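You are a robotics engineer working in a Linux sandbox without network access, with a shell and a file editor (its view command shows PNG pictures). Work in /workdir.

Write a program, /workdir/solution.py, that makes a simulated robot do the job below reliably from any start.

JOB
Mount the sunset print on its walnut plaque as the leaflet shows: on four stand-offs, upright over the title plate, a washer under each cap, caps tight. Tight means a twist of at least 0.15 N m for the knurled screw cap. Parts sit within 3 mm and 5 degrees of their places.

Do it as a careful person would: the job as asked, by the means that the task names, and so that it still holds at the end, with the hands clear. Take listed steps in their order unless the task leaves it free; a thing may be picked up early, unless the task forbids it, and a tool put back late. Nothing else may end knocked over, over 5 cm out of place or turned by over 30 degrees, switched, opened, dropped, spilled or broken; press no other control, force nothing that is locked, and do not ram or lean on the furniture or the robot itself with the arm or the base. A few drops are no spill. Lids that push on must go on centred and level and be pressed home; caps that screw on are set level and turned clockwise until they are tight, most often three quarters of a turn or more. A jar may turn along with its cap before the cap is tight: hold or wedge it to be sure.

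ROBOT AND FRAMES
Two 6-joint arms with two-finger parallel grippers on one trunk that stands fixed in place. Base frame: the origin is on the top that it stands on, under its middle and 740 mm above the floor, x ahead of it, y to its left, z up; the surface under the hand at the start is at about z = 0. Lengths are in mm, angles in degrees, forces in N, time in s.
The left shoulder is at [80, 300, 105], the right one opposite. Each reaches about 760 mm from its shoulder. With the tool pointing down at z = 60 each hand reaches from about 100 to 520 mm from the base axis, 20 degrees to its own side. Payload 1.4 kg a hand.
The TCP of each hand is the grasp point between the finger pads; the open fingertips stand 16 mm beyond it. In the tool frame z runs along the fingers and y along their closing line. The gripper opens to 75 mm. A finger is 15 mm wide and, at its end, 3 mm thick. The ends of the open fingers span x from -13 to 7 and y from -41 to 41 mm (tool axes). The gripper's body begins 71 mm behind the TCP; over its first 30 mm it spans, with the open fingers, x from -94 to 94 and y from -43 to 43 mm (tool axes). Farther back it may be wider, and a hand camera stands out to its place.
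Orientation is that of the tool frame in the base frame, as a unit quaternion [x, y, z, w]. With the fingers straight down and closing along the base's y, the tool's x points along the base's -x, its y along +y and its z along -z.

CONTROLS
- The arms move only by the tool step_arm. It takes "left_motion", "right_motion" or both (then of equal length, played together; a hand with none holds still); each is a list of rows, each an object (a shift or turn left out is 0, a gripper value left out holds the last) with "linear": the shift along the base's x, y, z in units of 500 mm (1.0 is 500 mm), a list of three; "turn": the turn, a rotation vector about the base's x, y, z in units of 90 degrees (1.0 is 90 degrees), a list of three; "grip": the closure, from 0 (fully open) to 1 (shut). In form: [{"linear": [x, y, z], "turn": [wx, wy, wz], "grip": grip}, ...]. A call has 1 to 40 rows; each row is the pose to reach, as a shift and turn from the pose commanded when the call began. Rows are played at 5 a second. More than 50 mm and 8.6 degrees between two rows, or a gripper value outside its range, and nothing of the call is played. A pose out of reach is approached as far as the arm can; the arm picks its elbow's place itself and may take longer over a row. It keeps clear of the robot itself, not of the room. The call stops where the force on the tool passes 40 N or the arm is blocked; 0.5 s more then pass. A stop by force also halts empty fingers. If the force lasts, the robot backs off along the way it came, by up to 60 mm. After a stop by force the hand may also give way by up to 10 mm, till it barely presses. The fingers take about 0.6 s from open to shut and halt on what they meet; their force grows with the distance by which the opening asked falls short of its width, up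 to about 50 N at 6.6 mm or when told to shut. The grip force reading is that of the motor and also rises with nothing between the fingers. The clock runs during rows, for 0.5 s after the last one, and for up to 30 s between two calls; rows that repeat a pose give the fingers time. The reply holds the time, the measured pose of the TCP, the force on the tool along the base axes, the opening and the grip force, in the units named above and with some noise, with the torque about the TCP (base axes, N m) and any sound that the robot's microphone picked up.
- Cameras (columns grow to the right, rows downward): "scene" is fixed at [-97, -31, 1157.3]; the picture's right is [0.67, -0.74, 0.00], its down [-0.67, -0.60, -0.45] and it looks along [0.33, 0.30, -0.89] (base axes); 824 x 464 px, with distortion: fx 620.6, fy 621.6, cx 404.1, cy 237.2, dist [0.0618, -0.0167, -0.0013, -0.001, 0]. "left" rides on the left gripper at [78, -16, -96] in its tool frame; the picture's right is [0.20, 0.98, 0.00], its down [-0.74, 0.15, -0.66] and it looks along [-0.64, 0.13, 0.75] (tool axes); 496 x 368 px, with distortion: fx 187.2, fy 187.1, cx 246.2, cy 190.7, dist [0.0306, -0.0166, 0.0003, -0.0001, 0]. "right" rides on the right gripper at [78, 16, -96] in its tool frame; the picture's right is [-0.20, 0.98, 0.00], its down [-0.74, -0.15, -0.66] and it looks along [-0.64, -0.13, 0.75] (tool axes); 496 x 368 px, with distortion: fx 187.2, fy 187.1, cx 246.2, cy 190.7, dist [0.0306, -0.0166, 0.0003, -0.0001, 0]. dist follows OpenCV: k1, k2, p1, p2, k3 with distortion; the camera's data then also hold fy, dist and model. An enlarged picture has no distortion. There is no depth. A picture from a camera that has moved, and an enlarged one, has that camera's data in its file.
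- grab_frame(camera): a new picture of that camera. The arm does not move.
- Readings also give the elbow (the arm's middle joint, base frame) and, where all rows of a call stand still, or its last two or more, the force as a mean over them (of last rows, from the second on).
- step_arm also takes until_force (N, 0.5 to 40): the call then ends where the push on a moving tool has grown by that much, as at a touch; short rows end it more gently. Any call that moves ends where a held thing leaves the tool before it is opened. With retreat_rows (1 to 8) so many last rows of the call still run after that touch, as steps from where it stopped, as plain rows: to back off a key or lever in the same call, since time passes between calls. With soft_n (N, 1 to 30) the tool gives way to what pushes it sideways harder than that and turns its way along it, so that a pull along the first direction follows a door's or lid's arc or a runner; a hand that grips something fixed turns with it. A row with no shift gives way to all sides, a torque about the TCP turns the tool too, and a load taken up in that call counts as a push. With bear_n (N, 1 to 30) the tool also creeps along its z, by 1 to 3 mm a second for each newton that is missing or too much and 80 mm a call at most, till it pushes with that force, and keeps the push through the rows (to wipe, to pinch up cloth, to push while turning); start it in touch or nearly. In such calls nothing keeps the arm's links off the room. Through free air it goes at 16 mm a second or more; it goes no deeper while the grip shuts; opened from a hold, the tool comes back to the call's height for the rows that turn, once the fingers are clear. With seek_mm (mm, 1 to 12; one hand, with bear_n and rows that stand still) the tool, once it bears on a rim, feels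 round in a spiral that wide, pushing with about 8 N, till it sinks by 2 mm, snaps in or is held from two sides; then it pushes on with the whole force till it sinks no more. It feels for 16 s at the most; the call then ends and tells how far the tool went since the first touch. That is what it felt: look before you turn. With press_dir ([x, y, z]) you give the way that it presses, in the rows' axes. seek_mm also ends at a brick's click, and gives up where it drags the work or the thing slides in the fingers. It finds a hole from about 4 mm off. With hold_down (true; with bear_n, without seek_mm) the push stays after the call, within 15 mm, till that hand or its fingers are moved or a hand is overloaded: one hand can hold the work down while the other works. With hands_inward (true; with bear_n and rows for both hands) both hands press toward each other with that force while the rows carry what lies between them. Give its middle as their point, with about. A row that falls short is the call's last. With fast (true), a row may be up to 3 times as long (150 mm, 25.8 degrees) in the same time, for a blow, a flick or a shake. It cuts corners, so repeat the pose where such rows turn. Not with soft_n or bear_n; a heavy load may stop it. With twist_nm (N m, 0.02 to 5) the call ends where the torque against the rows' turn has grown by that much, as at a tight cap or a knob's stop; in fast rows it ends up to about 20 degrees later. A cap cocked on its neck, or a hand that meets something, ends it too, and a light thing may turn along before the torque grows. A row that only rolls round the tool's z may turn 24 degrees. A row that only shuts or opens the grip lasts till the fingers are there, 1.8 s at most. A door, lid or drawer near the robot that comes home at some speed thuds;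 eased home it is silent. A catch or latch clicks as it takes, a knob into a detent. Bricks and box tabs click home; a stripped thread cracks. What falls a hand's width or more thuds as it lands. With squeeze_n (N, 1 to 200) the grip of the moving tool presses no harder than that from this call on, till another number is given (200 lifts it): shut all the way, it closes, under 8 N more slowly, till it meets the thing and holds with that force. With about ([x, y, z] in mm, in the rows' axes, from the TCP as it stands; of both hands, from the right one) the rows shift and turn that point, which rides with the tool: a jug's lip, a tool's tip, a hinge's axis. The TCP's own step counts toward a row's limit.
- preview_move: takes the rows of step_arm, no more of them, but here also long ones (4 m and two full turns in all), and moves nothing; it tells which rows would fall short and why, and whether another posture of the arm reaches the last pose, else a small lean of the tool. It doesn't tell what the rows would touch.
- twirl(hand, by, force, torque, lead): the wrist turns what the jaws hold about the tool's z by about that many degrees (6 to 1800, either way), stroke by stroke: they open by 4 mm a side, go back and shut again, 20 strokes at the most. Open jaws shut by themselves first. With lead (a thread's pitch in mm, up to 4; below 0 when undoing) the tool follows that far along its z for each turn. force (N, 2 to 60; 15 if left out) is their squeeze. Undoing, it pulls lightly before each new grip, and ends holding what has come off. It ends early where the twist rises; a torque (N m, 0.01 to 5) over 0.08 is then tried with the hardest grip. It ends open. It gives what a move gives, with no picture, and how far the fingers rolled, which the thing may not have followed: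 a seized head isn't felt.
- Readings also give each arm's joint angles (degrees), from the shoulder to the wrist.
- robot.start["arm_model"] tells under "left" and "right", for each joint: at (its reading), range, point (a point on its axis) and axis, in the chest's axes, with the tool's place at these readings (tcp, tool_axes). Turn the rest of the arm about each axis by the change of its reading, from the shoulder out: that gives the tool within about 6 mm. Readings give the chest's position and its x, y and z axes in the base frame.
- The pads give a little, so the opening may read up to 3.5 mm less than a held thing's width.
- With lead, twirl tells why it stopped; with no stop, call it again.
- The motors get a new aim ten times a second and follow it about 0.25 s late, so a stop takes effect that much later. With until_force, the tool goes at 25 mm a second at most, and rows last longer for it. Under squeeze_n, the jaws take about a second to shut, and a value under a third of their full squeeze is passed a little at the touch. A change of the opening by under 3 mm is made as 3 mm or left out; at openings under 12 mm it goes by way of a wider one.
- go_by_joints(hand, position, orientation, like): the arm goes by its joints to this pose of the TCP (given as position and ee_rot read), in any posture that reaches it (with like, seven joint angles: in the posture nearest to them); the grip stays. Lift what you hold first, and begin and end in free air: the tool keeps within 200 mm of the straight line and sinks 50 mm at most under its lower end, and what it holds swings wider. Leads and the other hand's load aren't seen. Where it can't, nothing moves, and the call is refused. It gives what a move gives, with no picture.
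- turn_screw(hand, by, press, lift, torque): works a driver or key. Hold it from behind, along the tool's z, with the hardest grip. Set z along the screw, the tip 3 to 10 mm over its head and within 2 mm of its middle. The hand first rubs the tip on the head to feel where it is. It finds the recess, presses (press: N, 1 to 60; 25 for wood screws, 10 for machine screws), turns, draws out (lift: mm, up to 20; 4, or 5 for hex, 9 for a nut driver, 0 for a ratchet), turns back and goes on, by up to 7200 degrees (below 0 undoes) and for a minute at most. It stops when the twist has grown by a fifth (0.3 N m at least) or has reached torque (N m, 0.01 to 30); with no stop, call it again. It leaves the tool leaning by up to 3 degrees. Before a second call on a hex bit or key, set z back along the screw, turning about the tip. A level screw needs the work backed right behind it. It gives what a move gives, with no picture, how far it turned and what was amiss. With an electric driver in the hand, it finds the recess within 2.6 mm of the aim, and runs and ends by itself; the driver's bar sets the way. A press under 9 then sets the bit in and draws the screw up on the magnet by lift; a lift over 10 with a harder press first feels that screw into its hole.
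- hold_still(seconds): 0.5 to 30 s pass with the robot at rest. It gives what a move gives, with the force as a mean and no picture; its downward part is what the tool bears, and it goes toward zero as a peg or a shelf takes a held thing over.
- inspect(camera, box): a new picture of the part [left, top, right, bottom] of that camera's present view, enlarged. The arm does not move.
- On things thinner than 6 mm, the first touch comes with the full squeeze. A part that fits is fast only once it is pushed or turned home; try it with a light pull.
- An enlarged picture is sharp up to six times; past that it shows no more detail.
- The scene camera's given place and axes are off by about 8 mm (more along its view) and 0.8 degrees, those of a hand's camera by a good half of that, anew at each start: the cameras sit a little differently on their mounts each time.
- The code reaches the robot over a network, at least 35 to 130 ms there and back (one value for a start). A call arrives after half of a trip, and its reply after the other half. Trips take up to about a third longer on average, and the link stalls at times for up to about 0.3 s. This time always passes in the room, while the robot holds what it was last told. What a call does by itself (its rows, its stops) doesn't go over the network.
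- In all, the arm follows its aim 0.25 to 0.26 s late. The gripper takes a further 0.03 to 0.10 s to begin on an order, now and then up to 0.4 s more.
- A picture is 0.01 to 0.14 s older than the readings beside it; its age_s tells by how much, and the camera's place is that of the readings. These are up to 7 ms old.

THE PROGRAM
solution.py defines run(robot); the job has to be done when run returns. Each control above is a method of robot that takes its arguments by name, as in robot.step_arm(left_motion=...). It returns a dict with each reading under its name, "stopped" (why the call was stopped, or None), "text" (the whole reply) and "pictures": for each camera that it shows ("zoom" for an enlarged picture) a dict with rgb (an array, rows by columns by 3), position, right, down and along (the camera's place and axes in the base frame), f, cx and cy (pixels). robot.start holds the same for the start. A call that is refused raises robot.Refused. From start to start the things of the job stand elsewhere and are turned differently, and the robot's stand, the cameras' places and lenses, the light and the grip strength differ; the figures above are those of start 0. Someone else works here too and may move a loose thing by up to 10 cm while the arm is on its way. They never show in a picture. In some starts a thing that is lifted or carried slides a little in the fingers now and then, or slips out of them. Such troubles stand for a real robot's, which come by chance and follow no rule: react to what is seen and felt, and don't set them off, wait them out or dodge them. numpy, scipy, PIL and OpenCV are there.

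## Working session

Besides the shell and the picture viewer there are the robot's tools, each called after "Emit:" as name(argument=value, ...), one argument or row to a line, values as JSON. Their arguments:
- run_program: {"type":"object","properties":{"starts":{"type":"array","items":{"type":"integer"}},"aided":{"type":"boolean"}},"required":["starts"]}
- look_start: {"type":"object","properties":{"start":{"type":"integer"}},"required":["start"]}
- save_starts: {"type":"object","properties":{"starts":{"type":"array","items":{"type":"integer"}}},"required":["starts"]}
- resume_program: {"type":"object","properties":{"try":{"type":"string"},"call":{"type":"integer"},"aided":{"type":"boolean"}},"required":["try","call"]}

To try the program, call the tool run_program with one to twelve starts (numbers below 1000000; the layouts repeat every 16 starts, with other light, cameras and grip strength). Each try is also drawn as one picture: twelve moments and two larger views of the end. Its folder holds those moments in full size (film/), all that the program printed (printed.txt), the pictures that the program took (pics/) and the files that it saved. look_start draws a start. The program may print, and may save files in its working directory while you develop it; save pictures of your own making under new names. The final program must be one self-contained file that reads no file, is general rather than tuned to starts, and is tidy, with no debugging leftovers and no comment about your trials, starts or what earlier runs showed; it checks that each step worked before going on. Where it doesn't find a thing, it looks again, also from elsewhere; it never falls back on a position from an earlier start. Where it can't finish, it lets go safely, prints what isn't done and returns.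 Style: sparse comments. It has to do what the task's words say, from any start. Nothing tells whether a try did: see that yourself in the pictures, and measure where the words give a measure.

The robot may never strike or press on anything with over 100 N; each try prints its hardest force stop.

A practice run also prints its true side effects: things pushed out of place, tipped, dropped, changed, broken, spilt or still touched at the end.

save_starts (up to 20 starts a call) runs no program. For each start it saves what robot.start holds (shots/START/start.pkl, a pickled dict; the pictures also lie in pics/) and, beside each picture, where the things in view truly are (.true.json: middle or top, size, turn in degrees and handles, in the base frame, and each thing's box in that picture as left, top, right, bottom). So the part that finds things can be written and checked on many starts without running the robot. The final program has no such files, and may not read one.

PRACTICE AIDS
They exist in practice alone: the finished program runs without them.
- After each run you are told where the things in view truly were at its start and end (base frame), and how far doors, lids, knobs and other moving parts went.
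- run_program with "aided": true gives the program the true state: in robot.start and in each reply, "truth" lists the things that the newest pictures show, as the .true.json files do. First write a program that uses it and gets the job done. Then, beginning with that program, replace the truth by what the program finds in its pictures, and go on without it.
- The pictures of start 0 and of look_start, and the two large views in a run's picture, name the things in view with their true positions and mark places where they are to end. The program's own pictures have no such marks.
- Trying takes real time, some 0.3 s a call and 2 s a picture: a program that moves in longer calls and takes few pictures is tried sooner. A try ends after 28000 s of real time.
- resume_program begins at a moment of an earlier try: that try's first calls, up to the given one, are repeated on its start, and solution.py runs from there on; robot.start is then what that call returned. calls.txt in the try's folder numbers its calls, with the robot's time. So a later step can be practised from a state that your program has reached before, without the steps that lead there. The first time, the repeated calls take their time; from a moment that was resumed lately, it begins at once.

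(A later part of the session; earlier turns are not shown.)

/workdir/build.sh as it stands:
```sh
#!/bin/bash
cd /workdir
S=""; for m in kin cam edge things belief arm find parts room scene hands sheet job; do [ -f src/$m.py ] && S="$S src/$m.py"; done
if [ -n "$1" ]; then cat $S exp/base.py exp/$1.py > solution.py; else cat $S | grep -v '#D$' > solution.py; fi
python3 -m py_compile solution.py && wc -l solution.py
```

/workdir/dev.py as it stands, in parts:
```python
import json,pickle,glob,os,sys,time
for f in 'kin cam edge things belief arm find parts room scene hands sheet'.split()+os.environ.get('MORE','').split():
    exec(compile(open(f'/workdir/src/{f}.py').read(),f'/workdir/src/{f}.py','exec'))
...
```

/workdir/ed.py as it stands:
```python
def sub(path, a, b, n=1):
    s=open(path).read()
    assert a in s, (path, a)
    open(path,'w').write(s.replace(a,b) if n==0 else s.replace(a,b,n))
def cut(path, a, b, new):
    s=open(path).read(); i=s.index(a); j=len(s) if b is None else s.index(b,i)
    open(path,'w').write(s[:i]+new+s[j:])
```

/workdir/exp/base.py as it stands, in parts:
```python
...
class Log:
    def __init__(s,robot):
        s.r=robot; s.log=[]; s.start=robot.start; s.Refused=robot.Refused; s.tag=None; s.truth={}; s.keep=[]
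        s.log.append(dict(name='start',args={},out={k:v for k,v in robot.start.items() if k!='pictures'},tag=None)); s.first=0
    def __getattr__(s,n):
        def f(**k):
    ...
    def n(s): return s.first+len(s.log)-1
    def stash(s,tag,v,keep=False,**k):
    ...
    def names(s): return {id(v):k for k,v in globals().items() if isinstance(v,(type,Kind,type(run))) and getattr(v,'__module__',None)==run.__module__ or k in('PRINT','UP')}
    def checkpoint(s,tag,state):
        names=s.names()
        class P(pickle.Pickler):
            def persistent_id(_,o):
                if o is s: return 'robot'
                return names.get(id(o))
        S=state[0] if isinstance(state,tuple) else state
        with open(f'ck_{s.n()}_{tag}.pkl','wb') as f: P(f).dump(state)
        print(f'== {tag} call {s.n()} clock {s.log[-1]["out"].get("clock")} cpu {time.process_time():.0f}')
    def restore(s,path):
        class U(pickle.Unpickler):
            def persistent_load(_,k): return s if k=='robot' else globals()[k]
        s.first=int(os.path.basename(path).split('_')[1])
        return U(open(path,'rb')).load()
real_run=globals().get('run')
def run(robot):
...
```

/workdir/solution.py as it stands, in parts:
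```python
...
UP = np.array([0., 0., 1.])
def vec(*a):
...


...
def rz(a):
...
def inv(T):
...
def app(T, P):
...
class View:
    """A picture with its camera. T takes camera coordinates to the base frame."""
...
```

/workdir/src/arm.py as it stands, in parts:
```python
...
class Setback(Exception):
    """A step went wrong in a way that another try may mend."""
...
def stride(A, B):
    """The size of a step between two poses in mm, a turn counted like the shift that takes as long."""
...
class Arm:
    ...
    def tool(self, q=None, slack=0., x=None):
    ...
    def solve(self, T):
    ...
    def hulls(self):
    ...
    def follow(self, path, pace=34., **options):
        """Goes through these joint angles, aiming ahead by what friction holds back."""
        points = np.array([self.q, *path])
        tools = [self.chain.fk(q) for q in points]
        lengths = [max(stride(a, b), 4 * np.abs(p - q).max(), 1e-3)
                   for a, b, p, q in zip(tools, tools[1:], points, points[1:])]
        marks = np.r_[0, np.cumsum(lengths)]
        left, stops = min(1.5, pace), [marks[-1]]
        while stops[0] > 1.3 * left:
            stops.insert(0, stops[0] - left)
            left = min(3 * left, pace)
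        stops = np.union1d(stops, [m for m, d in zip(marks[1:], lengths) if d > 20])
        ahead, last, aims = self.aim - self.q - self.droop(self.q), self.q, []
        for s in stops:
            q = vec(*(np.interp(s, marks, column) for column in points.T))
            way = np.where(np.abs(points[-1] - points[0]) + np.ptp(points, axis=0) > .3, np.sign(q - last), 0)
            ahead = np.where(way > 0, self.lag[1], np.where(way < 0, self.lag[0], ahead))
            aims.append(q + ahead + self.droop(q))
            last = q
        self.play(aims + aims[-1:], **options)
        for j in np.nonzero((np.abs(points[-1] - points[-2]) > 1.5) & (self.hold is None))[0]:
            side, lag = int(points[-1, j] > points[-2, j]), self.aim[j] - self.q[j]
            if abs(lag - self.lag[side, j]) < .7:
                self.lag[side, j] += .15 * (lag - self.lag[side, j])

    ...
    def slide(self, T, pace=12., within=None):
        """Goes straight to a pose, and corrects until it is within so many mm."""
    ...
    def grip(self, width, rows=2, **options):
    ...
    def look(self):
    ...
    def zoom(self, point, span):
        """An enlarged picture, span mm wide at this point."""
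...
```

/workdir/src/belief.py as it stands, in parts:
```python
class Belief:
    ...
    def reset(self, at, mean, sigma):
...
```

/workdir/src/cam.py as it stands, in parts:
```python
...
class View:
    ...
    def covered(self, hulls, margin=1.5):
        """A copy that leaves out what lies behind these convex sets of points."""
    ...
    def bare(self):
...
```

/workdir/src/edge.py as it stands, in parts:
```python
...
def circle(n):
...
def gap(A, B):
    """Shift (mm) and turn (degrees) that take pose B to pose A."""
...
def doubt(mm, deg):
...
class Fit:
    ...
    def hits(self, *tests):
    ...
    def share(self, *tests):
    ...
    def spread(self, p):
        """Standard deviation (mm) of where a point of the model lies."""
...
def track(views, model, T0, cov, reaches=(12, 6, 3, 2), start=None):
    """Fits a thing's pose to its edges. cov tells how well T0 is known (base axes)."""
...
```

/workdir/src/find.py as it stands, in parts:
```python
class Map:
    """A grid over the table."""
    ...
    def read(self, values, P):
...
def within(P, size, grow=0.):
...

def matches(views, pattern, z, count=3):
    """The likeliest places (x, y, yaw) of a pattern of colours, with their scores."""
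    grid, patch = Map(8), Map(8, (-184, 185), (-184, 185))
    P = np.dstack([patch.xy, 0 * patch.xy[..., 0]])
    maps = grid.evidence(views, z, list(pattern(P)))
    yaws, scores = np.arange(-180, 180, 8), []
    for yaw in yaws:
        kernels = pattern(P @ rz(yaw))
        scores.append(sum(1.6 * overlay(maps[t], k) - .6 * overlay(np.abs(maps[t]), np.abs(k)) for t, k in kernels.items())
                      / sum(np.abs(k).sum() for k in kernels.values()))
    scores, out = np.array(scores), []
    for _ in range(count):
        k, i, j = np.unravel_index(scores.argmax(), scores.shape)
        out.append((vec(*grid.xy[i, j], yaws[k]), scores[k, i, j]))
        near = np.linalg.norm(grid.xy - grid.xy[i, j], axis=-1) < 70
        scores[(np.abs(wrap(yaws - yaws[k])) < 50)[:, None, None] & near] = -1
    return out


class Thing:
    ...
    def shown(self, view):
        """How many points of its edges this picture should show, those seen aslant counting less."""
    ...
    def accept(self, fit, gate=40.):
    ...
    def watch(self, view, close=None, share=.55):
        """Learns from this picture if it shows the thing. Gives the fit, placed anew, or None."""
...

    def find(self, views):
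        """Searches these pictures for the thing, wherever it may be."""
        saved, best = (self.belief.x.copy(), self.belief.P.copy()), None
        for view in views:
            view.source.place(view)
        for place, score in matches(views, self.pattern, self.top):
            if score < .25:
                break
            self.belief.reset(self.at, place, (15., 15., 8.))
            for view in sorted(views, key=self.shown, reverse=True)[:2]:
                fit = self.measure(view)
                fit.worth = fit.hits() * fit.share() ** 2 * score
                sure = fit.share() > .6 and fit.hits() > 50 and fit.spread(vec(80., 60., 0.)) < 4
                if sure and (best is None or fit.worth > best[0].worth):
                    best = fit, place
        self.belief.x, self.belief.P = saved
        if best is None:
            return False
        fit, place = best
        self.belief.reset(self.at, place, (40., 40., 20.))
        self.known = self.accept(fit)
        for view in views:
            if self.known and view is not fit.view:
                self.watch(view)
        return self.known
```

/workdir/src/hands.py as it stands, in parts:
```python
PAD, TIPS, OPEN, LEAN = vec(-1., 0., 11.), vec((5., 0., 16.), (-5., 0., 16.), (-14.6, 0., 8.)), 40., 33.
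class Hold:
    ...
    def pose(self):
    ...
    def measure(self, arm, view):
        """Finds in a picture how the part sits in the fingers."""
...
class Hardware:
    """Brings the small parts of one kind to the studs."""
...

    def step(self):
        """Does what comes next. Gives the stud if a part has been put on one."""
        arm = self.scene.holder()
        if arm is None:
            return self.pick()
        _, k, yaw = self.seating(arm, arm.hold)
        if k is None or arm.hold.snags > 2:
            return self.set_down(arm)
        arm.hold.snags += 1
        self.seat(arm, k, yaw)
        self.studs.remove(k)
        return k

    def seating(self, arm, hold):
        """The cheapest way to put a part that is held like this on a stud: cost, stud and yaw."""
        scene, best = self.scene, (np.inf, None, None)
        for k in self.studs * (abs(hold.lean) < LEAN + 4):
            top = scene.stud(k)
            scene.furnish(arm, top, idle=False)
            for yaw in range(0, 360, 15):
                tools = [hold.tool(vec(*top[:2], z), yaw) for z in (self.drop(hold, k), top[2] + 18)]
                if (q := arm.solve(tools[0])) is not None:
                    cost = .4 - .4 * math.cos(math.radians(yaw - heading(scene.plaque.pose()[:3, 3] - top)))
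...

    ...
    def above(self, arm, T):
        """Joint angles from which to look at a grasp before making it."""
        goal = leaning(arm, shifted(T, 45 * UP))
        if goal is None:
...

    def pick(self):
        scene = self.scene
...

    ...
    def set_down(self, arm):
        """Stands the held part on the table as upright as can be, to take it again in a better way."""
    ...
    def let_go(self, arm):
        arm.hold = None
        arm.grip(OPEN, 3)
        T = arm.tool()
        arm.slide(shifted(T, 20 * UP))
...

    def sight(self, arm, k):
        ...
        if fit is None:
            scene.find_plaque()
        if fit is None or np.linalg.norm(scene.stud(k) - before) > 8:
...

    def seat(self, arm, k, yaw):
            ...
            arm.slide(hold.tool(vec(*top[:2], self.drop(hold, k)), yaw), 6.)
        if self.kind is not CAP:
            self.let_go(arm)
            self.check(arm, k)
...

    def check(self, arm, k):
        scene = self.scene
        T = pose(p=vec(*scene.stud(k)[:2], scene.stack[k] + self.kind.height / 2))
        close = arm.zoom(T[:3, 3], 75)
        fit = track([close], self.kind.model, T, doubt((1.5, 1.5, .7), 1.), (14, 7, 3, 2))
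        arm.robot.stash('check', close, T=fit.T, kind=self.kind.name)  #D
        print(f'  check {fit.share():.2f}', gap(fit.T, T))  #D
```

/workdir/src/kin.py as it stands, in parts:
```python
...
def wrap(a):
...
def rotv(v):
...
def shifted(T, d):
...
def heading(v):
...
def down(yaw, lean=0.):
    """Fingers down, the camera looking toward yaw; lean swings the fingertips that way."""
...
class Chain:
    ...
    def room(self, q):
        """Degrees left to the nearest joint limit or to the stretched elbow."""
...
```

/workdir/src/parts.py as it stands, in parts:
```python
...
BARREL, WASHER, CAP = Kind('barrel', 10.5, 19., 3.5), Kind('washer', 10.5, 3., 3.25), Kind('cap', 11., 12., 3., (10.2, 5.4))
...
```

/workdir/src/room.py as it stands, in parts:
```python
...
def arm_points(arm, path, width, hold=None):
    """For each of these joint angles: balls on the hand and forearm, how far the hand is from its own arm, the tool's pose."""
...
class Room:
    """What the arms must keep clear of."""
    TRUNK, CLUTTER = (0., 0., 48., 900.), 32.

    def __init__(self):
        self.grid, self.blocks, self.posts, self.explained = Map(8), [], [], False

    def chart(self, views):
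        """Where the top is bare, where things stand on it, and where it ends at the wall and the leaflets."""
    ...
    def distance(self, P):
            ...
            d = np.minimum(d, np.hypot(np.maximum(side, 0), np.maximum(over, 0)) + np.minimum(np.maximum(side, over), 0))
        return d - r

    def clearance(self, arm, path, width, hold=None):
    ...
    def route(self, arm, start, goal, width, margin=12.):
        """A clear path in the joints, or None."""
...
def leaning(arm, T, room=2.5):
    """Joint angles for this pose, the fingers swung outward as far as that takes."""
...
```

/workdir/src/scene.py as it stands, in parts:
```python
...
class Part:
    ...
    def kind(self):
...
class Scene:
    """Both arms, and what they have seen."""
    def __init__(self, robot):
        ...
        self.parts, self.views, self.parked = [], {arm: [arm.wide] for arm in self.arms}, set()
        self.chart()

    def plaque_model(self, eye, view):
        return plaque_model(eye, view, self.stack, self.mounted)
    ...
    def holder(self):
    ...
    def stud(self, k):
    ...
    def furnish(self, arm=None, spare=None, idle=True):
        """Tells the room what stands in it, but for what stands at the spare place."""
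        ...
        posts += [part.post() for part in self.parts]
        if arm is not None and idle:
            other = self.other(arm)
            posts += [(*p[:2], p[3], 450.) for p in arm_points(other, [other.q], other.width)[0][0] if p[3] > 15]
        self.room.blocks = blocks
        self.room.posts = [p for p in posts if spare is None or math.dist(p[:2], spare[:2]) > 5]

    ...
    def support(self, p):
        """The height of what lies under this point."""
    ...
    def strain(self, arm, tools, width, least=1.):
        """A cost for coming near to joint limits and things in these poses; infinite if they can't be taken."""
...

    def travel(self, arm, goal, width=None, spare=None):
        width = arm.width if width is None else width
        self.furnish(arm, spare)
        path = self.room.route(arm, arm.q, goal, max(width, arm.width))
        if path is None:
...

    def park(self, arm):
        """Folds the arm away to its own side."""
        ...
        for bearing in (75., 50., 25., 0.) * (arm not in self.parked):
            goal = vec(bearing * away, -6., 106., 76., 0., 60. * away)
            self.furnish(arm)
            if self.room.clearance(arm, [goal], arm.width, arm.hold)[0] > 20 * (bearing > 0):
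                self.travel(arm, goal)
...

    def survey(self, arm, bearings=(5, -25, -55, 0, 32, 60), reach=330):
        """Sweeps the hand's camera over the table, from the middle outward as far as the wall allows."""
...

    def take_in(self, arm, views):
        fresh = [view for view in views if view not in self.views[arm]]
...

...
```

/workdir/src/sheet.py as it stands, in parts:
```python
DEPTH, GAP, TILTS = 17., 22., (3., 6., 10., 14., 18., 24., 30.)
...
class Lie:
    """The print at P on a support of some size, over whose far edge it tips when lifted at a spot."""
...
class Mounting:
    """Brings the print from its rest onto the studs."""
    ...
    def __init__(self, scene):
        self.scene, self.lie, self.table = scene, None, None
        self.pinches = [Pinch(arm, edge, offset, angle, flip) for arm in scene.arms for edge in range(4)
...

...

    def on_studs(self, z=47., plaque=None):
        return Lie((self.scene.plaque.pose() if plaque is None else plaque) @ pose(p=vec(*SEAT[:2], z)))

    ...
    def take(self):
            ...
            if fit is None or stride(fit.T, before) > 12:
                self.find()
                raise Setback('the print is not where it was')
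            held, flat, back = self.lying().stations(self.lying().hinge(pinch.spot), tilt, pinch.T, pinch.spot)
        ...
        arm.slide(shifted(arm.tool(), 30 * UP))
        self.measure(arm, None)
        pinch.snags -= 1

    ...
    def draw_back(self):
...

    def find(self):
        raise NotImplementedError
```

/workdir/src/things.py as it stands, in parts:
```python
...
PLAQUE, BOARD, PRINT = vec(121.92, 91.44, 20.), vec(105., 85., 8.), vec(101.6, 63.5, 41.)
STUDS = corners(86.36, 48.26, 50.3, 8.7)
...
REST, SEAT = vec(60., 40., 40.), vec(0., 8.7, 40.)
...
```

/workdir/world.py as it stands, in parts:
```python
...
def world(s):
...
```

View /workdir/v/a.png

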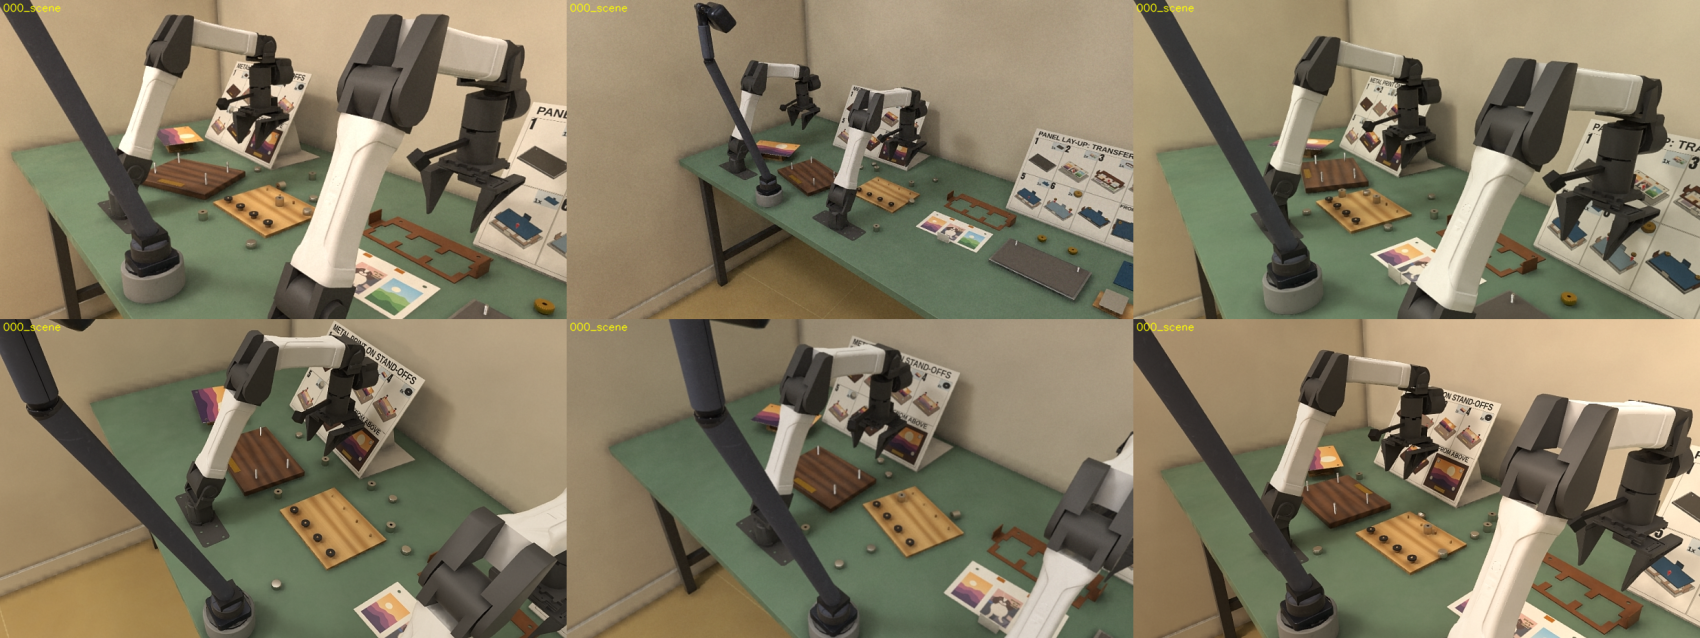

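```bash
cd /workdir; python3 - <<'E'
from ed import *
S='src/scene.py'
# idle arm as balls
sub(S,'''        if arm is not None and idle:
            other = self.other(arm)
            posts += [(*p[:2], p[3], 450.) for p in arm_points(other, [other.q], other.width)[0][0] if p[3] > 15]
        self.room.blocks = blocks
''','''        others = [other for other in self.arms if idle and arm not in (None, other)]
        self.room.balls = [p for other in others for p in arm_points(other, [other.q], other.width)[0][0][::-1][:4]]
        self.room.balls += [(*app(other.tool(), p[:3]), p[3]) for other in others for p in Room.HAND]
        self.room.blocks = blocks
''')
sub('src/room.py',"    TRUNK, CLUTTER = (0., 0., 48., 900.), 32.\n","    TRUNK, CLUTTER = (0., 0., 48., 900.), 32.\n    HAND = (-5., 0., -5., 35.), (-40., 0., -70., 72.), (-44., 0., -150., 45.), (70., 0., -108., 40.)\n")
sub('src/room.py',"self.grid, self.blocks, self.posts, self.explained = Map(8), [], [], False","self.grid, self.explained = Map(8), False\n        self.blocks, self.posts, self.balls = [], [], []")
sub('src/room.py',"        return d - r\n","        for *centre, radius in self.balls:\n            d = np.minimum(d, np.linalg.norm(P[..., :3] - centre, axis=-1) - radius - 12)\n        return d - r\n")
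sub(S,"vec(bearing * away, -6., 106., 76., 0., 60. * away)","vec(bearing * away, -10., 98., 80., 0., 60. * away)")
sub(S,"        self.chart()\n\n    def plaque_model","        self.searches = 0\n        self.chart()\n\n    def plaque_model")
sub(S,"    def take_in(",'''    def search(self, arms=None):
        """Surveys the table again, each time from other places."""
        self.searches += 1
        print('search', self.searches)  #D
        aside, reach = ((0, 330), (12, 270), (-12, 390))[self.searches % 3]
        for arm in arms or self.arms:
            self.park(self.other(arm))
            self.survey(arm, [bearing + aside for bearing in (5, -25, -55, 32, 60)], reach)

    def find_plaque(self, arm):
        if not self.plaque.find([self.overhead.look(), arm.wide]):
            self.search([a for a in self.arms if not isinstance(a.hold, Sheet)])

    def recover(self):
        """Lifts the hands clear after a setback, and looks for a part that has left the fingers."""
        for arm in self.arms:
            lost = isinstance(arm.hold, Hold) and arm.width < arm.hold.kind.radius
            if lost:
                arm.hold = None
            if arm not in self.parked and arm.tool()[2, 3] < 70:
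                if not arm.hold and arm.width > 5:
                    arm.grip(max(arm.width, OPEN), 3)
                arm.follow([leaning(arm, shifted(arm.tool(), h * UP), 0.) for h in (10, 20, 35)], 12.)
            if lost:
                self.search([arm])

    def take_in(''')
sub('src/hands.py',"scene.find_plaque()","scene.find_plaque(arm)")
sub('src/sheet.py',"scene.find_plaque()","scene.find_plaque(arm)")
# leaning raises no None into follow
sub('src/arm.py',"        points = np.array([self.q, *path])\n","        if any(q is None for q in path):\n            raise Setback('a pose is out of reach')\n        points = np.array([self.q, *path])\n")
sub(S,"        self.furnish(arm, spare)\n        path = self.room.route(arm, arm.q, goal, max(width, arm.width))","        self.furnish(arm)\n        path = None if goal is None else self.room.route(arm, arm.q, goal, max(width, arm.width))")
sub(S,"def travel(self, arm, goal, width=None, spare=None):","def travel(self, arm, goal, width=None):")
cut('src/hands.py',"        goal = leaning(arm, shifted(T, 45 * UP))","    def pick","        return leaning(arm, shifted(T, 45 * UP))\n\n")
# find
F='src/find.py'
cut(F,"    def find(self, views)",None,'''    def find(self, views):
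        """Searches these pictures for the thing. Once known, it is not expected to have turned far."""
        belief, best = self.belief, None
        saved, yaw = (belief.x.copy(), belief.P.copy()), belief.x[self.at[2]]
        for view in views:
            view.source.place(view)
        for place, score in matches(views, self.pattern, self.top, np.arange(-44, 45, 8) + yaw if self.known else None):
            if score < .25:
                break
            belief.reset(self.at, place, (15., 15., 8.))
            for view in sorted(views, key=self.shown, reverse=True)[:2]:
                fit = self.measure(view)
                fit.worth = fit.hits() * fit.share() ** 2 * score
                sure = fit.share() > .6 and fit.hits() > 50 and fit.spread(vec(80., 60., 0.)) < 4
                if sure and (best is None or fit.worth > best[0].worth):
                    best = fit, place
        if best:
            belief.reset(self.at, best[1], (40., 40., 20.))
        if best is None or not self.accept(best[0]):
            belief.x, belief.P = saved
            return False
        self.known = True
        for view in views:
            if view is not best[0].view:
                self.watch(view)
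        return True
''')
sub(F,"def matches(views, pattern, z, count=3):","def matches(views, pattern, z, yaws=None, count=3):")
sub(F,"yaws, scores = np.arange(-180, 180, 8), []","yaws, scores = np.arange(-180, 180, 8) if yaws is None else yaws, []")
H='src/hands.py'
cut(H,"    def step(self):","    def seating",'''    def step(self):
        """Does what comes next. Tells whether every stud has its part."""
        arm = self.scene.holder()
        if arm is None:
            self.pick()
            return False
        _, k, yaw = self.seating(arm, arm.hold)
        arm.hold.snags += 1
        if k is None or arm.hold.snags > 3:
            self.set_down(arm)
        else:
            self.seat(arm, k, yaw)
            self.let_go(arm)
            self.check(arm, k)
        return not self.studs

    def recover(self):
        self.scene.recover()

''')
cut(H,"        if self.kind is not CAP:\n            self.let_go(arm)","    def check","\n")
cut(H,"    def check",None,'''    def check(self, arm, k):
        """Makes sure that the part has come to rest on its stud."""
        scene = self.scene
        T = pose(p=vec(*scene.stud(k)[:2], scene.stack[k] + self.kind.height / 2))
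        close = arm.zoom(T[:3, 3], 75)
        fit = track([close], self.kind.model, T, doubt((1.5, 1.5, .7), 1.), (14, 7, 3, 2))
        arm.robot.stash('check', close, T=fit.T, kind=self.kind.name)  #D
        print(f'  check {fit.share():.2f}', gap(fit.T, T))  #D
        scene.stack[k] += self.kind.height
        self.studs.remove(k)
''')
P='src/sheet.py'
sub(P,"self.scene, self.lie, self.table = scene, None, None","self.scene, self.lie, self.table, self.then, self.retreat, self.lost = scene, None, None, None, None, False")
sub(P,"""        if arm is None:
            self.take()""","""        if self.lost:
            self.find()
        elif self.scene.mounted is not None:
            pass
        elif arm is None:
            self.take()""")
sub(P,"    def on_studs(",'''    def recover(self):
        if self.retreat:
            self.lost = self.scene.mounted is None
            self.retreat[0].grip(GAP, 3)
            self.draw_back()
        arm = self.scene.holder()
        self.scene.recover()
        if arm:
            self.measure(arm, False)

    def on_studs(''')
sub(P,"                self.find()\n                raise Setback('the print is not where it was')","                self.lost = fit is None or stride(fit.T, before) > 25\n                raise Setback('the print is not where it was')")
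sub(P,"            arm.hold = None\n            self.find()\n","            arm.hold, self.lost = None, True\n")
sub(P,"self.measure(arm, None)","self.measure(arm, False)")
cut(P,"    def find(self)",None,'''    def find(self):
        """Searches for the print, which may lie anyhow."""
        scene, best = self.scene, None
        if scene.print in scene.things:
            scene.things.remove(scene.print)
        seen = {arm: len(views) for arm, views in scene.views.items()}
        scene.search()
        views = [view for arm, n in seen.items() for view in scene.views[arm][n:]]
        for (x, y, yaw), _ in matches(views, print_pattern, 30., count=2):
            near = sorted(views, key=lambda v: math.dist(v.T[:2, 3], (x, y)))[:3]
            for z, lean in itertools.product((41., 22.), (vec(0, 0, 0), *(15 * circle(4)))):
                T = pose(rz(yaw) @ rotv(lean), (x, y, z))
                fit = track(near, print_model, T, doubt((15., 15., 15.), 10.), (24, 14, 8, 4, 2))
                best = fit if best is None or fit.hits() > best.hits() else best
        print(f'  found print {best.share():.2f} {best.hits()}', best.T[:3, 3], best.T[:3, 2])  #D
        if best.share() < .55 or best.hits() < 60:
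            raise Setback('the print is not to be seen')
        self.lost, self.lie, P = False, Lie(best.T), best.T
        if P[2, 2] > .999 and abs(P[2, 3] - PRINT[2]) < 3 and scene.support(P[:3, 3]) != PLAQUE[2]:
            self.lie, self.table = None, None
            scene.belief.reset(scene.print.at, (*P[:2, 3], heading(P[:3, 0])), (2., 2., 1.))
            scene.things.append(scene.print)
            if not within(app(inv(scene.rest), P[:3, 3]), REST):
                scene.rest = pose(scene.rest[:3, :3], (*P[:2, 3], 0.))
''')
E
cat > src/caps.py <<'E'


class Caps(Hardware):
    """Sets the caps on the studs and screws them down."""
    START, HOME, WIDE = 52.6, 49., 34.

    def __init__(self, scene):
        super().__init__(scene, CAP)
        self.loose = None

    def step(self):
        if self.loose is None:
            super().step()
        else:
            self.tighten(self.loose)
            self.loose = None
        return not self.studs and self.loose is None

    def check(self, arm, k):
        self.studs.remove(k)
        self.loose, self.scene.stack[k] = k, self.START + CAP.height / 2

    def around(self, k, yaw, lean=0., z=51.5):
        R = down(yaw, lean)
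        return pose(R, vec(*self.scene.stud(k)[:2], z) - R @ PAD)

    def arc(self, arm, k, lean):
        """The longest run of yaws, clockwise, through which this arm can turn the cap."""
        self.scene.furnish(arm, self.scene.stud(k), idle=False)
        best, run, roll = [], [], None
        for yaw in range(720, 0, -10):
            T = self.around(k, yaw, lean)
            if self.scene.strain(arm, [T], self.WIDE, 4.) > 1.2:
                run = []
                continue
            roll, last = arm.solve(T)[5], roll
            run = (run if run and abs(roll - last) < 40 else []) + [yaw]
            best = max(best, run, key=len)
        spare = max(0, len(best) - 17) // 2
        return best[spare:spare + 17]

    def height(self, arm, k):
        """How high the cap's middle stands, if the cap is seen on the stud."""
        scene = self.scene
        wide, close = arm.look(), arm.zoom(scene.stud(k), 80)
        plaque = scene.follow(scene.plaque, wide, close)
        if plaque is None:
            scene.find_plaque(arm)
            raise Setback('the plaque is not where it was')
        close = close.bare()
        arm.place(close)
        close = close.covered(arm.hulls(), .3)
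        T = pose(p=vec(*app(plaque.T, STUDS[k])[:2], scene.stack[k] - CAP.height / 2))
        fit = track([close], CAP.model, T, doubt((.4, .4, 3.), .5), (20, 10, 5, 2))
        arm.robot.stash('cap', close, T=fit.T, kind='cap', plaque=plaque.T)  #D
        print(f'    cap {fit.share():.2f} z {fit.T[2, 3] - app(plaque.T, STUDS[k])[2] + STUDS[k, 2]:.2f}', gap(fit.T, T)[:2], f'plaque {plaque.share():.2f}', scene.belief.x[scene.plaque.at])  #D
        return fit.T[2, 3] - app(plaque.T, STUDS[k])[2] + STUDS[k, 2]

    def tighten(self, k):
        scene = self.scene
        ways = [(arm, lean, self.arc(arm, k, lean)) for arm in scene.arms for lean in (0., 12., -12.)]
        arm, lean, yaws = max(ways, key=lambda w: min(len(w[2]), 15) - abs(w[1]) / 3 - 2 * (w[0] in scene.parked))
        print('tighten', k, arm.side, lean, yaws[:1], len(yaws))  #D
        if len(yaws) < 4:
            raise Setback('there is no room to turn a cap')
        scene.park(scene.other(arm))
        scene.travel(arm, leaning(arm, self.around(k, yaws[0], lean, 80.)), self.WIDE)
        self.height(arm, k)
        for stroke in range(14):
            arm.slide(self.around(k, yaws[0], lean), within=1.5)
            self.height(arm, k)
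            arm.grip(0., 6, squeeze_n=20)
            path = [arm.solve(self.around(k, yaw, lean, 50.)) for yaw in np.arange(yaws[0], yaws[-1] - 1, -5.)]
            stopped = None
            try:
                arm.follow(path, 45., twist_nm=.22)
            except Stopped as why:
                stopped = why
            o = arm.robot.log[-1]['out']  #D
            print(f'  stroke {stroke} w {arm.width:.1f} turned {wrap(yaws[0] - heading(-arm.tool()[:3, 0]) - 90) + 90:.0f}', stopped, arm.aim - arm.q, arm.force, o[arm.side + '_ft_torque'], app(arm.tool(), PAD) - scene.stud(k))  #D
            arm.grip(self.WIDE, 3)
            now = yaws[0] + wrap(heading(-arm.tool()[:3, 0]) - yaws[0] + 90) - 90
            arm.follow([arm.solve(self.around(k, yaw, lean)) for yaw in np.linspace(now, yaws[0], 24)], 45.)
            if stopped and self.height(arm, k) < self.HOME + .8:
                break
        scene.stack[k] = self.HOME + CAP.height / 2
        arm.slide(shifted(arm.tool(), 30 * UP))
E
cat > src/job.py <<'E'


class Survey:
    """Finds the plaque, the print, the board and the small parts."""

    def __init__(self, scene):
        self.scene, self.todo = scene, list(scene.arms)

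    def step(self):
        scene = self.scene
        if self.todo:
            scene.survey(self.todo[0])
            scene.park(self.todo.pop(0))
            return False
        if not (scene.plaque.known and scene.print.known):
            scene.search()
            return False
        scene.rest = shifted(scene.print.pose(), -PRINT[2] * UP)
        view = scene.overhead.look()
        for thing in sorted(scene.things, key=lambda thing: -thing.known * thing.shown(view)):
            if thing.known:
                fit = thing.watch(view)
                print('  overhead', thing.top, scene.belief.x[thing.at], fit and (round(fit.share(), 2), int(fit.hits())))  #D
        print('  parts', [(p.kind.name[0], *p.middle[:2].round().astype(int).tolist(), round(float(max(p.votes.values())), 1)) for p in scene.parts], 'wall', scene.room.wall)  #D
        return True

    def recover(self):
        self.scene.recover()


def carry_out(stage, setbacks=10):
    """Runs a stage to its end. Gives the last setback if it cannot be finished."""
    trouble, last = False, 'the parts were not found'
    for _ in range(30):
        try:
            if trouble:
                trouble = False
                stage.recover()
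            stage.scene.robot.checkpoint(type(stage).__name__, STATE)  #D
            if stage.step():
                return None
        except (Setback, stage.scene.robot.Refused) as why:
            trouble, last, setbacks = True, why, setbacks - 1
            print('SETBACK', why, traceback.extract_tb(why.__traceback__)[1:][-3:] and [f.name for f in traceback.extract_tb(why.__traceback__)[1:]])  #D
            if setbacks < 0:
                break
    return last


def finish(scene, stages):
    global STATE  #D
    STATE = scene, stages  #D
    while stages and not (why := carry_out(stages[0][1])):
        stages.pop(0)
        if len(stages) < UNTIL: return  #D
    if stages:
        print(f'Not done: {", ".join(name for name, _ in stages)} ({why}).')
    for arm in scene.arms:
        scene.park(arm)


def run(robot):
    scene = Scene(robot)
    finish(scene, [('finding the parts', Survey(scene)), ('the stand-offs', Hardware(scene, BARREL)),
                   ('the print', Mounting(scene)), ('the washers', Hardware(scene, WASHER)), ('the caps', Caps(scene))])
E
sed -i 's/hands sheet job/hands sheet caps job/' build.sh; sed -i "s/hands sheet'/hands sheet caps'/" dev.py
cat > exp/full.py <<'E'
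UNTIL=0
def main(r): real_run(r)
E
cat > exp/upto.py <<'E'
UNTIL=3
def main(r): real_run(r)
E
./build.sh full; cat > t.py <<'E'
exec(open('dev.py').read());exec(open('world.py').read())
for s in range(16):
    S=world(s);S.rest=shifted(S.print.pose(),-41*UP);S.mounted=pose(p=SEAT);S.stack=[58.]*4;S.things.remove(S.print);S.parts=[]
    C=Caps(S);print(s,[[len(C.arc(a,k,0.)) for a in S.arms] for k in range(4)])
E
python3 t.py
```

```text
2295 solution.py
0 [[17, 0], [17, 0], [17, 0], [17, 0]]
1 [[17, 0], [17, 0], [17, 0], [17, 0]]
2 [[17, 0], [17, 17], [17, 17], [17, 0]]
3 [[17, 0], [17, 0], [17, 0], [17, 0]]
4 [[17, 17], [17, 17], [17, 17], [17, 7]]
5 [[17, 0], [17, 0], [17, 0], [17, 0]]
6 [[17, 0], [17, 0], [17, 0], [7, 0]]
7 [[17, 0], [13, 0], [17, 4], [17, 0]]
8 [[17, 0], [17, 0], [17, 0], [17, 0]]
9 [[17, 0], [17, 0], [17, 0], [17, 0]]
10 [[17, 0], [17, 0], [17, 0], [17, 0]]
11 [[17, 0], [17, 0], [17, 0], [17, 0]]
12 [[17, 0], [17, 0], [17, 0], [17, 0]]
13 [[17, 0], [17, 17], [17, 6], [17, 0]]
14 [[17, 0], [17, 0], [17, 0], [17, 0]]
15 [[17, 0], [17, 17], [17, 7], [17, 0]]
```

```bash
cd /workdir; python3 - <<'E'
from ed import *
B='exp/base.py'
sub(B,"""                return names.get(id(o))
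""","""                if isinstance(o,np.ndarray) and o.dtype==np.uint8 and o.ndim==3:
                    if id(o) not in s.imgs:
                        s.imgs[id(o)]=(o,f'ck_img{len(s.imgs)}.png');cv2.imwrite(s.imgs[id(o)][1],o)
                    return s.imgs[id(o)][1]
                return names.get(id(o))
""")
sub(B,"s.first=0","s.first=0; s.imgs={}")
sub(B,"def persistent_load(_,k): return s if k=='robot' else globals()[k]","def persistent_load(_,k): return s if k=='robot' else cv2.imread(os.path.dirname(path)+'/'+k) if k.endswith('.png') else globals()[k]")
sub(B,"real_run=","""def _get(v):
    d=dict(v.__dict__);del d['img'];d['open']=np.packbits(v.open>0);return d
def _set(v,d):
    v.__dict__.update(d)
    if 'img' not in d: v.img=(v.rgb*v.gain).astype(np.float32);v.open=np.unpackbits(v.open)[:v.h*v.w].reshape(v.h,v.w).astype(np.float32)
def _copy(v):
    c=View.__new__(View);c.__dict__.update(v.__dict__);return c
View.__getstate__,View.__setstate__,View.__copy__=_get,_set,_copy
real_run=""")
sub(B,"        print(f'== {tag} call {s.n()} clock {s.log[-1][\"out\"].get(\"clock\")} cpu {time.process_time():.0f}')","        if tag!=s.tag: print(f'== {tag} call {s.n()} cpu {time.process_time():.0f}')\n        s.tag=tag")
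E
cat > res.sh <<'E'
#!/bin/bash
# ./res.sh RUN CALL [UNTIL]: build a solution that resumes from the checkpoint of that call
cd /workdir; f=$(ls /workdir/runs/$1/ck_$2_*.pkl | tail -1)
cat > exp/res.py <<F
UNTIL=${3:-0}
def main(r): finish(*r.restore('$f'))
F
./build.sh res; echo $f
E
chmod +x res.sh; ./build.sh full; python3 -m pyflakes solution.py 2>&1 | head; df -h /workdir | tail -1
```

```text
2308 solution.py
python3.13: No module named pyflakes
/dev/vda        252G  2.0G   80G   3% /
```

Emit:
run_program(
  starts=[0],
)

```text
start 0: the program ran to its end; ended at 2707 s after 1363 calls; force stops 0; side effects: none; picture: runs/020_start0/film.png
truly, at the start (base frame, mm): walnut plaque middle [299.0, 420.0, 25.0], turned -91.0 degrees; sunset metal print middle [376.0, 707.0, 41.0], turned -85.0 degrees; stand-off barrel middle [337.0, 209.0, 18.0], turned 7.0 degrees; nylon washer middle [266.0, 227.0, 19.0], turned -169.0 degrees; stand-off barrel middle [471.0, 286.0, 10.0], turned 172.0 degrees; nylon washer middle [277.0, 176.0, 19.0], turned -169.0 degrees; stand-off barrel middle [153.0, 254.0, 10.0], turned -2.0 degrees; nylon washer middle [287.0, 125.0, 19.0], turned -169.0 degrees; stand-off barrel middle [400.0, 12.0, 10.0], turned 48.0 degrees; nylon washer middle [297.0, 74.0, 19.0], turned -169.0 degrees; knurled screw cap middle [164.0, 497.0, 6.0], turned 69.0 degrees; knurled screw cap middle [444.0, 546.0, 6.0], turned -31.0 degrees; knurled screw cap middle [158.0, 77.0, 6.0], turned -35.0 degrees; knurled screw cap middle [490.0, 138.0, 6.0], turned 176.0 degrees; hardware board middle [338.0, 162.0, 10.0], turned -79.0 degrees; window frame middle [463.0, -160.0, 14.0], turned -92.0 degrees
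truly, at the end (base frame, mm): walnut plaque middle [299.0, 420.0, 25.0], turned -91.0 degrees; sunset metal print middle [309.0, 421.0, 40.0], turned -91.0 degrees; nylon washer middle [259.0, 334.0, 42.0], turned -158.0 degrees; nylon washer middle [356.0, 334.0, 42.0], turned -36.0 degrees; nylon washer middle [356.0, 505.0, 42.0], turned 85.0 degrees; knurled screw cap middle [261.0, 506.0, 49.0], turned -44.0 degrees; knurled screw cap middle [259.0, 334.0, 49.0], turned 123.0 degrees; knurled screw cap middle [355.0, 333.0, 49.0], turned 40.0 degrees; knurled screw cap middle [357.0, 505.0, 53.0], turned 32.0 degrees; small photo panel middle [283.0, -622.0, 18.0], turned -88.0 degrees; register board middle [298.0, -430.0, 15.0], turned -90.0 degrees; small photo panel middle [283.0, -710.0, 18.0], turned -93.0 degrees; panel rest middle [283.0, -710.0, 9.0], turned -90.0 degrees; small photo panel middle [283.0, -798.0, 18.0], turned -89.0 degrees; print rest middle [376.0, 707.0, 20.0], turned -88.0 degrees; cover plate middle [450.0, -705.0, 15.0], turned -88.0 degrees
roke 13 w 20.7 turned 159 None [-0.49 -1.04  0.48  0.05 -0.1   2.5 ] [3.1 1.3 1.3] [-0.05, -0.01, 0.25] [ 0.17 -0.95 -1.63]
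pick cap left [487.74 138.84   6.  ] 1.1 of 1
  seen cap 0.89 [ 0.05 -3.09 -0.33] [ 0.03 -0.01  1.  ]
  shut 21.0 [ 1.66 -1.14 -2.3  -0.07  0.18 -0.03] [-0.9 -0.3  2.7]
seat 3 315 -0.6
    held 0.78 [-2.75  0.87 11.12] [-0.59  0.87  0.58] -0.5
    plaque 0.66 143 [0.42 2.19 0.87] miss [ 0.53 -2.62 13.21]
    held 0.86 [-2.52  0.91 10.71] [-0.36  0.91  0.17] -0.8
    plaque 0.70 112 [0.62 1.59 0.53] miss [0.01 0.48 5.19]
  dip 1.9 [ 0.47  1.8  -1.26  0.03 -0.48 -0.57] [-4.7 -2.5  1.5]
    held 0.94 [-2.68  0.97 10.63] [-0.51  0.97  0.1 ] 0.5
    plaque 0.69 122 [0.61 1.14 0.47] miss [-0.12  0.39  2.84]
  dip 2.2 [-0.16  1.88 -1.28  0.93 -0.44 -0.58] [-4.1 -0.8  0.9]
    held 0.98 [-2.67  1.17 10.5 ] [-0.51  1.17 -0.03] -0.5
    plaque 0.67 123 [0.77 1.29 0.47] miss [ 1.05 -1.41  4.97]
  dip 5.2 [ 0.49  1.31 -1.42  1.07 -0.32 -0.33] [-2.6 -1.8 -1.6]
tighten 3 left 0.0 [480] 17
search 2
SETBACK the plaque is not where it was ['step', 'tighten', 'height']
tighten 3 left 0.0 [480] 17
search 3
SETBACK the plaque is not where it was ['step', 'tighten', 'height']
tighten 3 left 0.0 [480] 17
search 4
SETBACK the plaque is not where it was ['step', 'tighten', 'height']
tighten 3 left 0.0 [480] 17
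    cap 0.79 z 52.28 [-2.07 -0.3 ] plaque 0.57 [296.46 417.97 -90.27]
search 5
SETBACK no clear path ['step', 'tighten', 'height', 'find_plaque', 'search', 'survey', 'travel']
tighten 3 left 0.0 [480] 17
search 6
SETBACK the plaque is not where it was ['step', 'tighten', 'height']
tighten 3 left 0.0 [480] 17
search 7
SETBACK the plaque is not where it was ['step', 'tighten', 'height']
tighten 3 left 0.0 [480] 17
    cap 0.77 z 52.79 [-1.82 -0.62] plaque 0.55 [296.77 418.17 -90.2 ]
search 8
SETBACK no clear path ['step', 'tighten', 'height', 'find_plaque', 'search', 'survey', 'travel']
tighten 3 left 0.0 [480] 17
search 9
SETBACK the plaque is not where it was ['step', 'tighten', 'height']
tighten 3 left 0.0 [480] 17
search 10
SETBACK the plaque is not where it was ['step', 'tighten', 'height']
tighten 3 left 0.0 [480] 17
    cap 0.75 z 52.63 [-1.94 -0.53] plaque 0.57 [296.81 418.35 -90.19]
search 11
SETBACK no clear path ['step', 'tighten', 'height', 'find_plaque', 'search', 'survey', 'travel']
tighten 3 left 0.0 [480] 17
search 12
SETBACK the plaque is not where it was ['step', 'tighten', 'height']
Not done: the caps (the plaque is not where it was).
```

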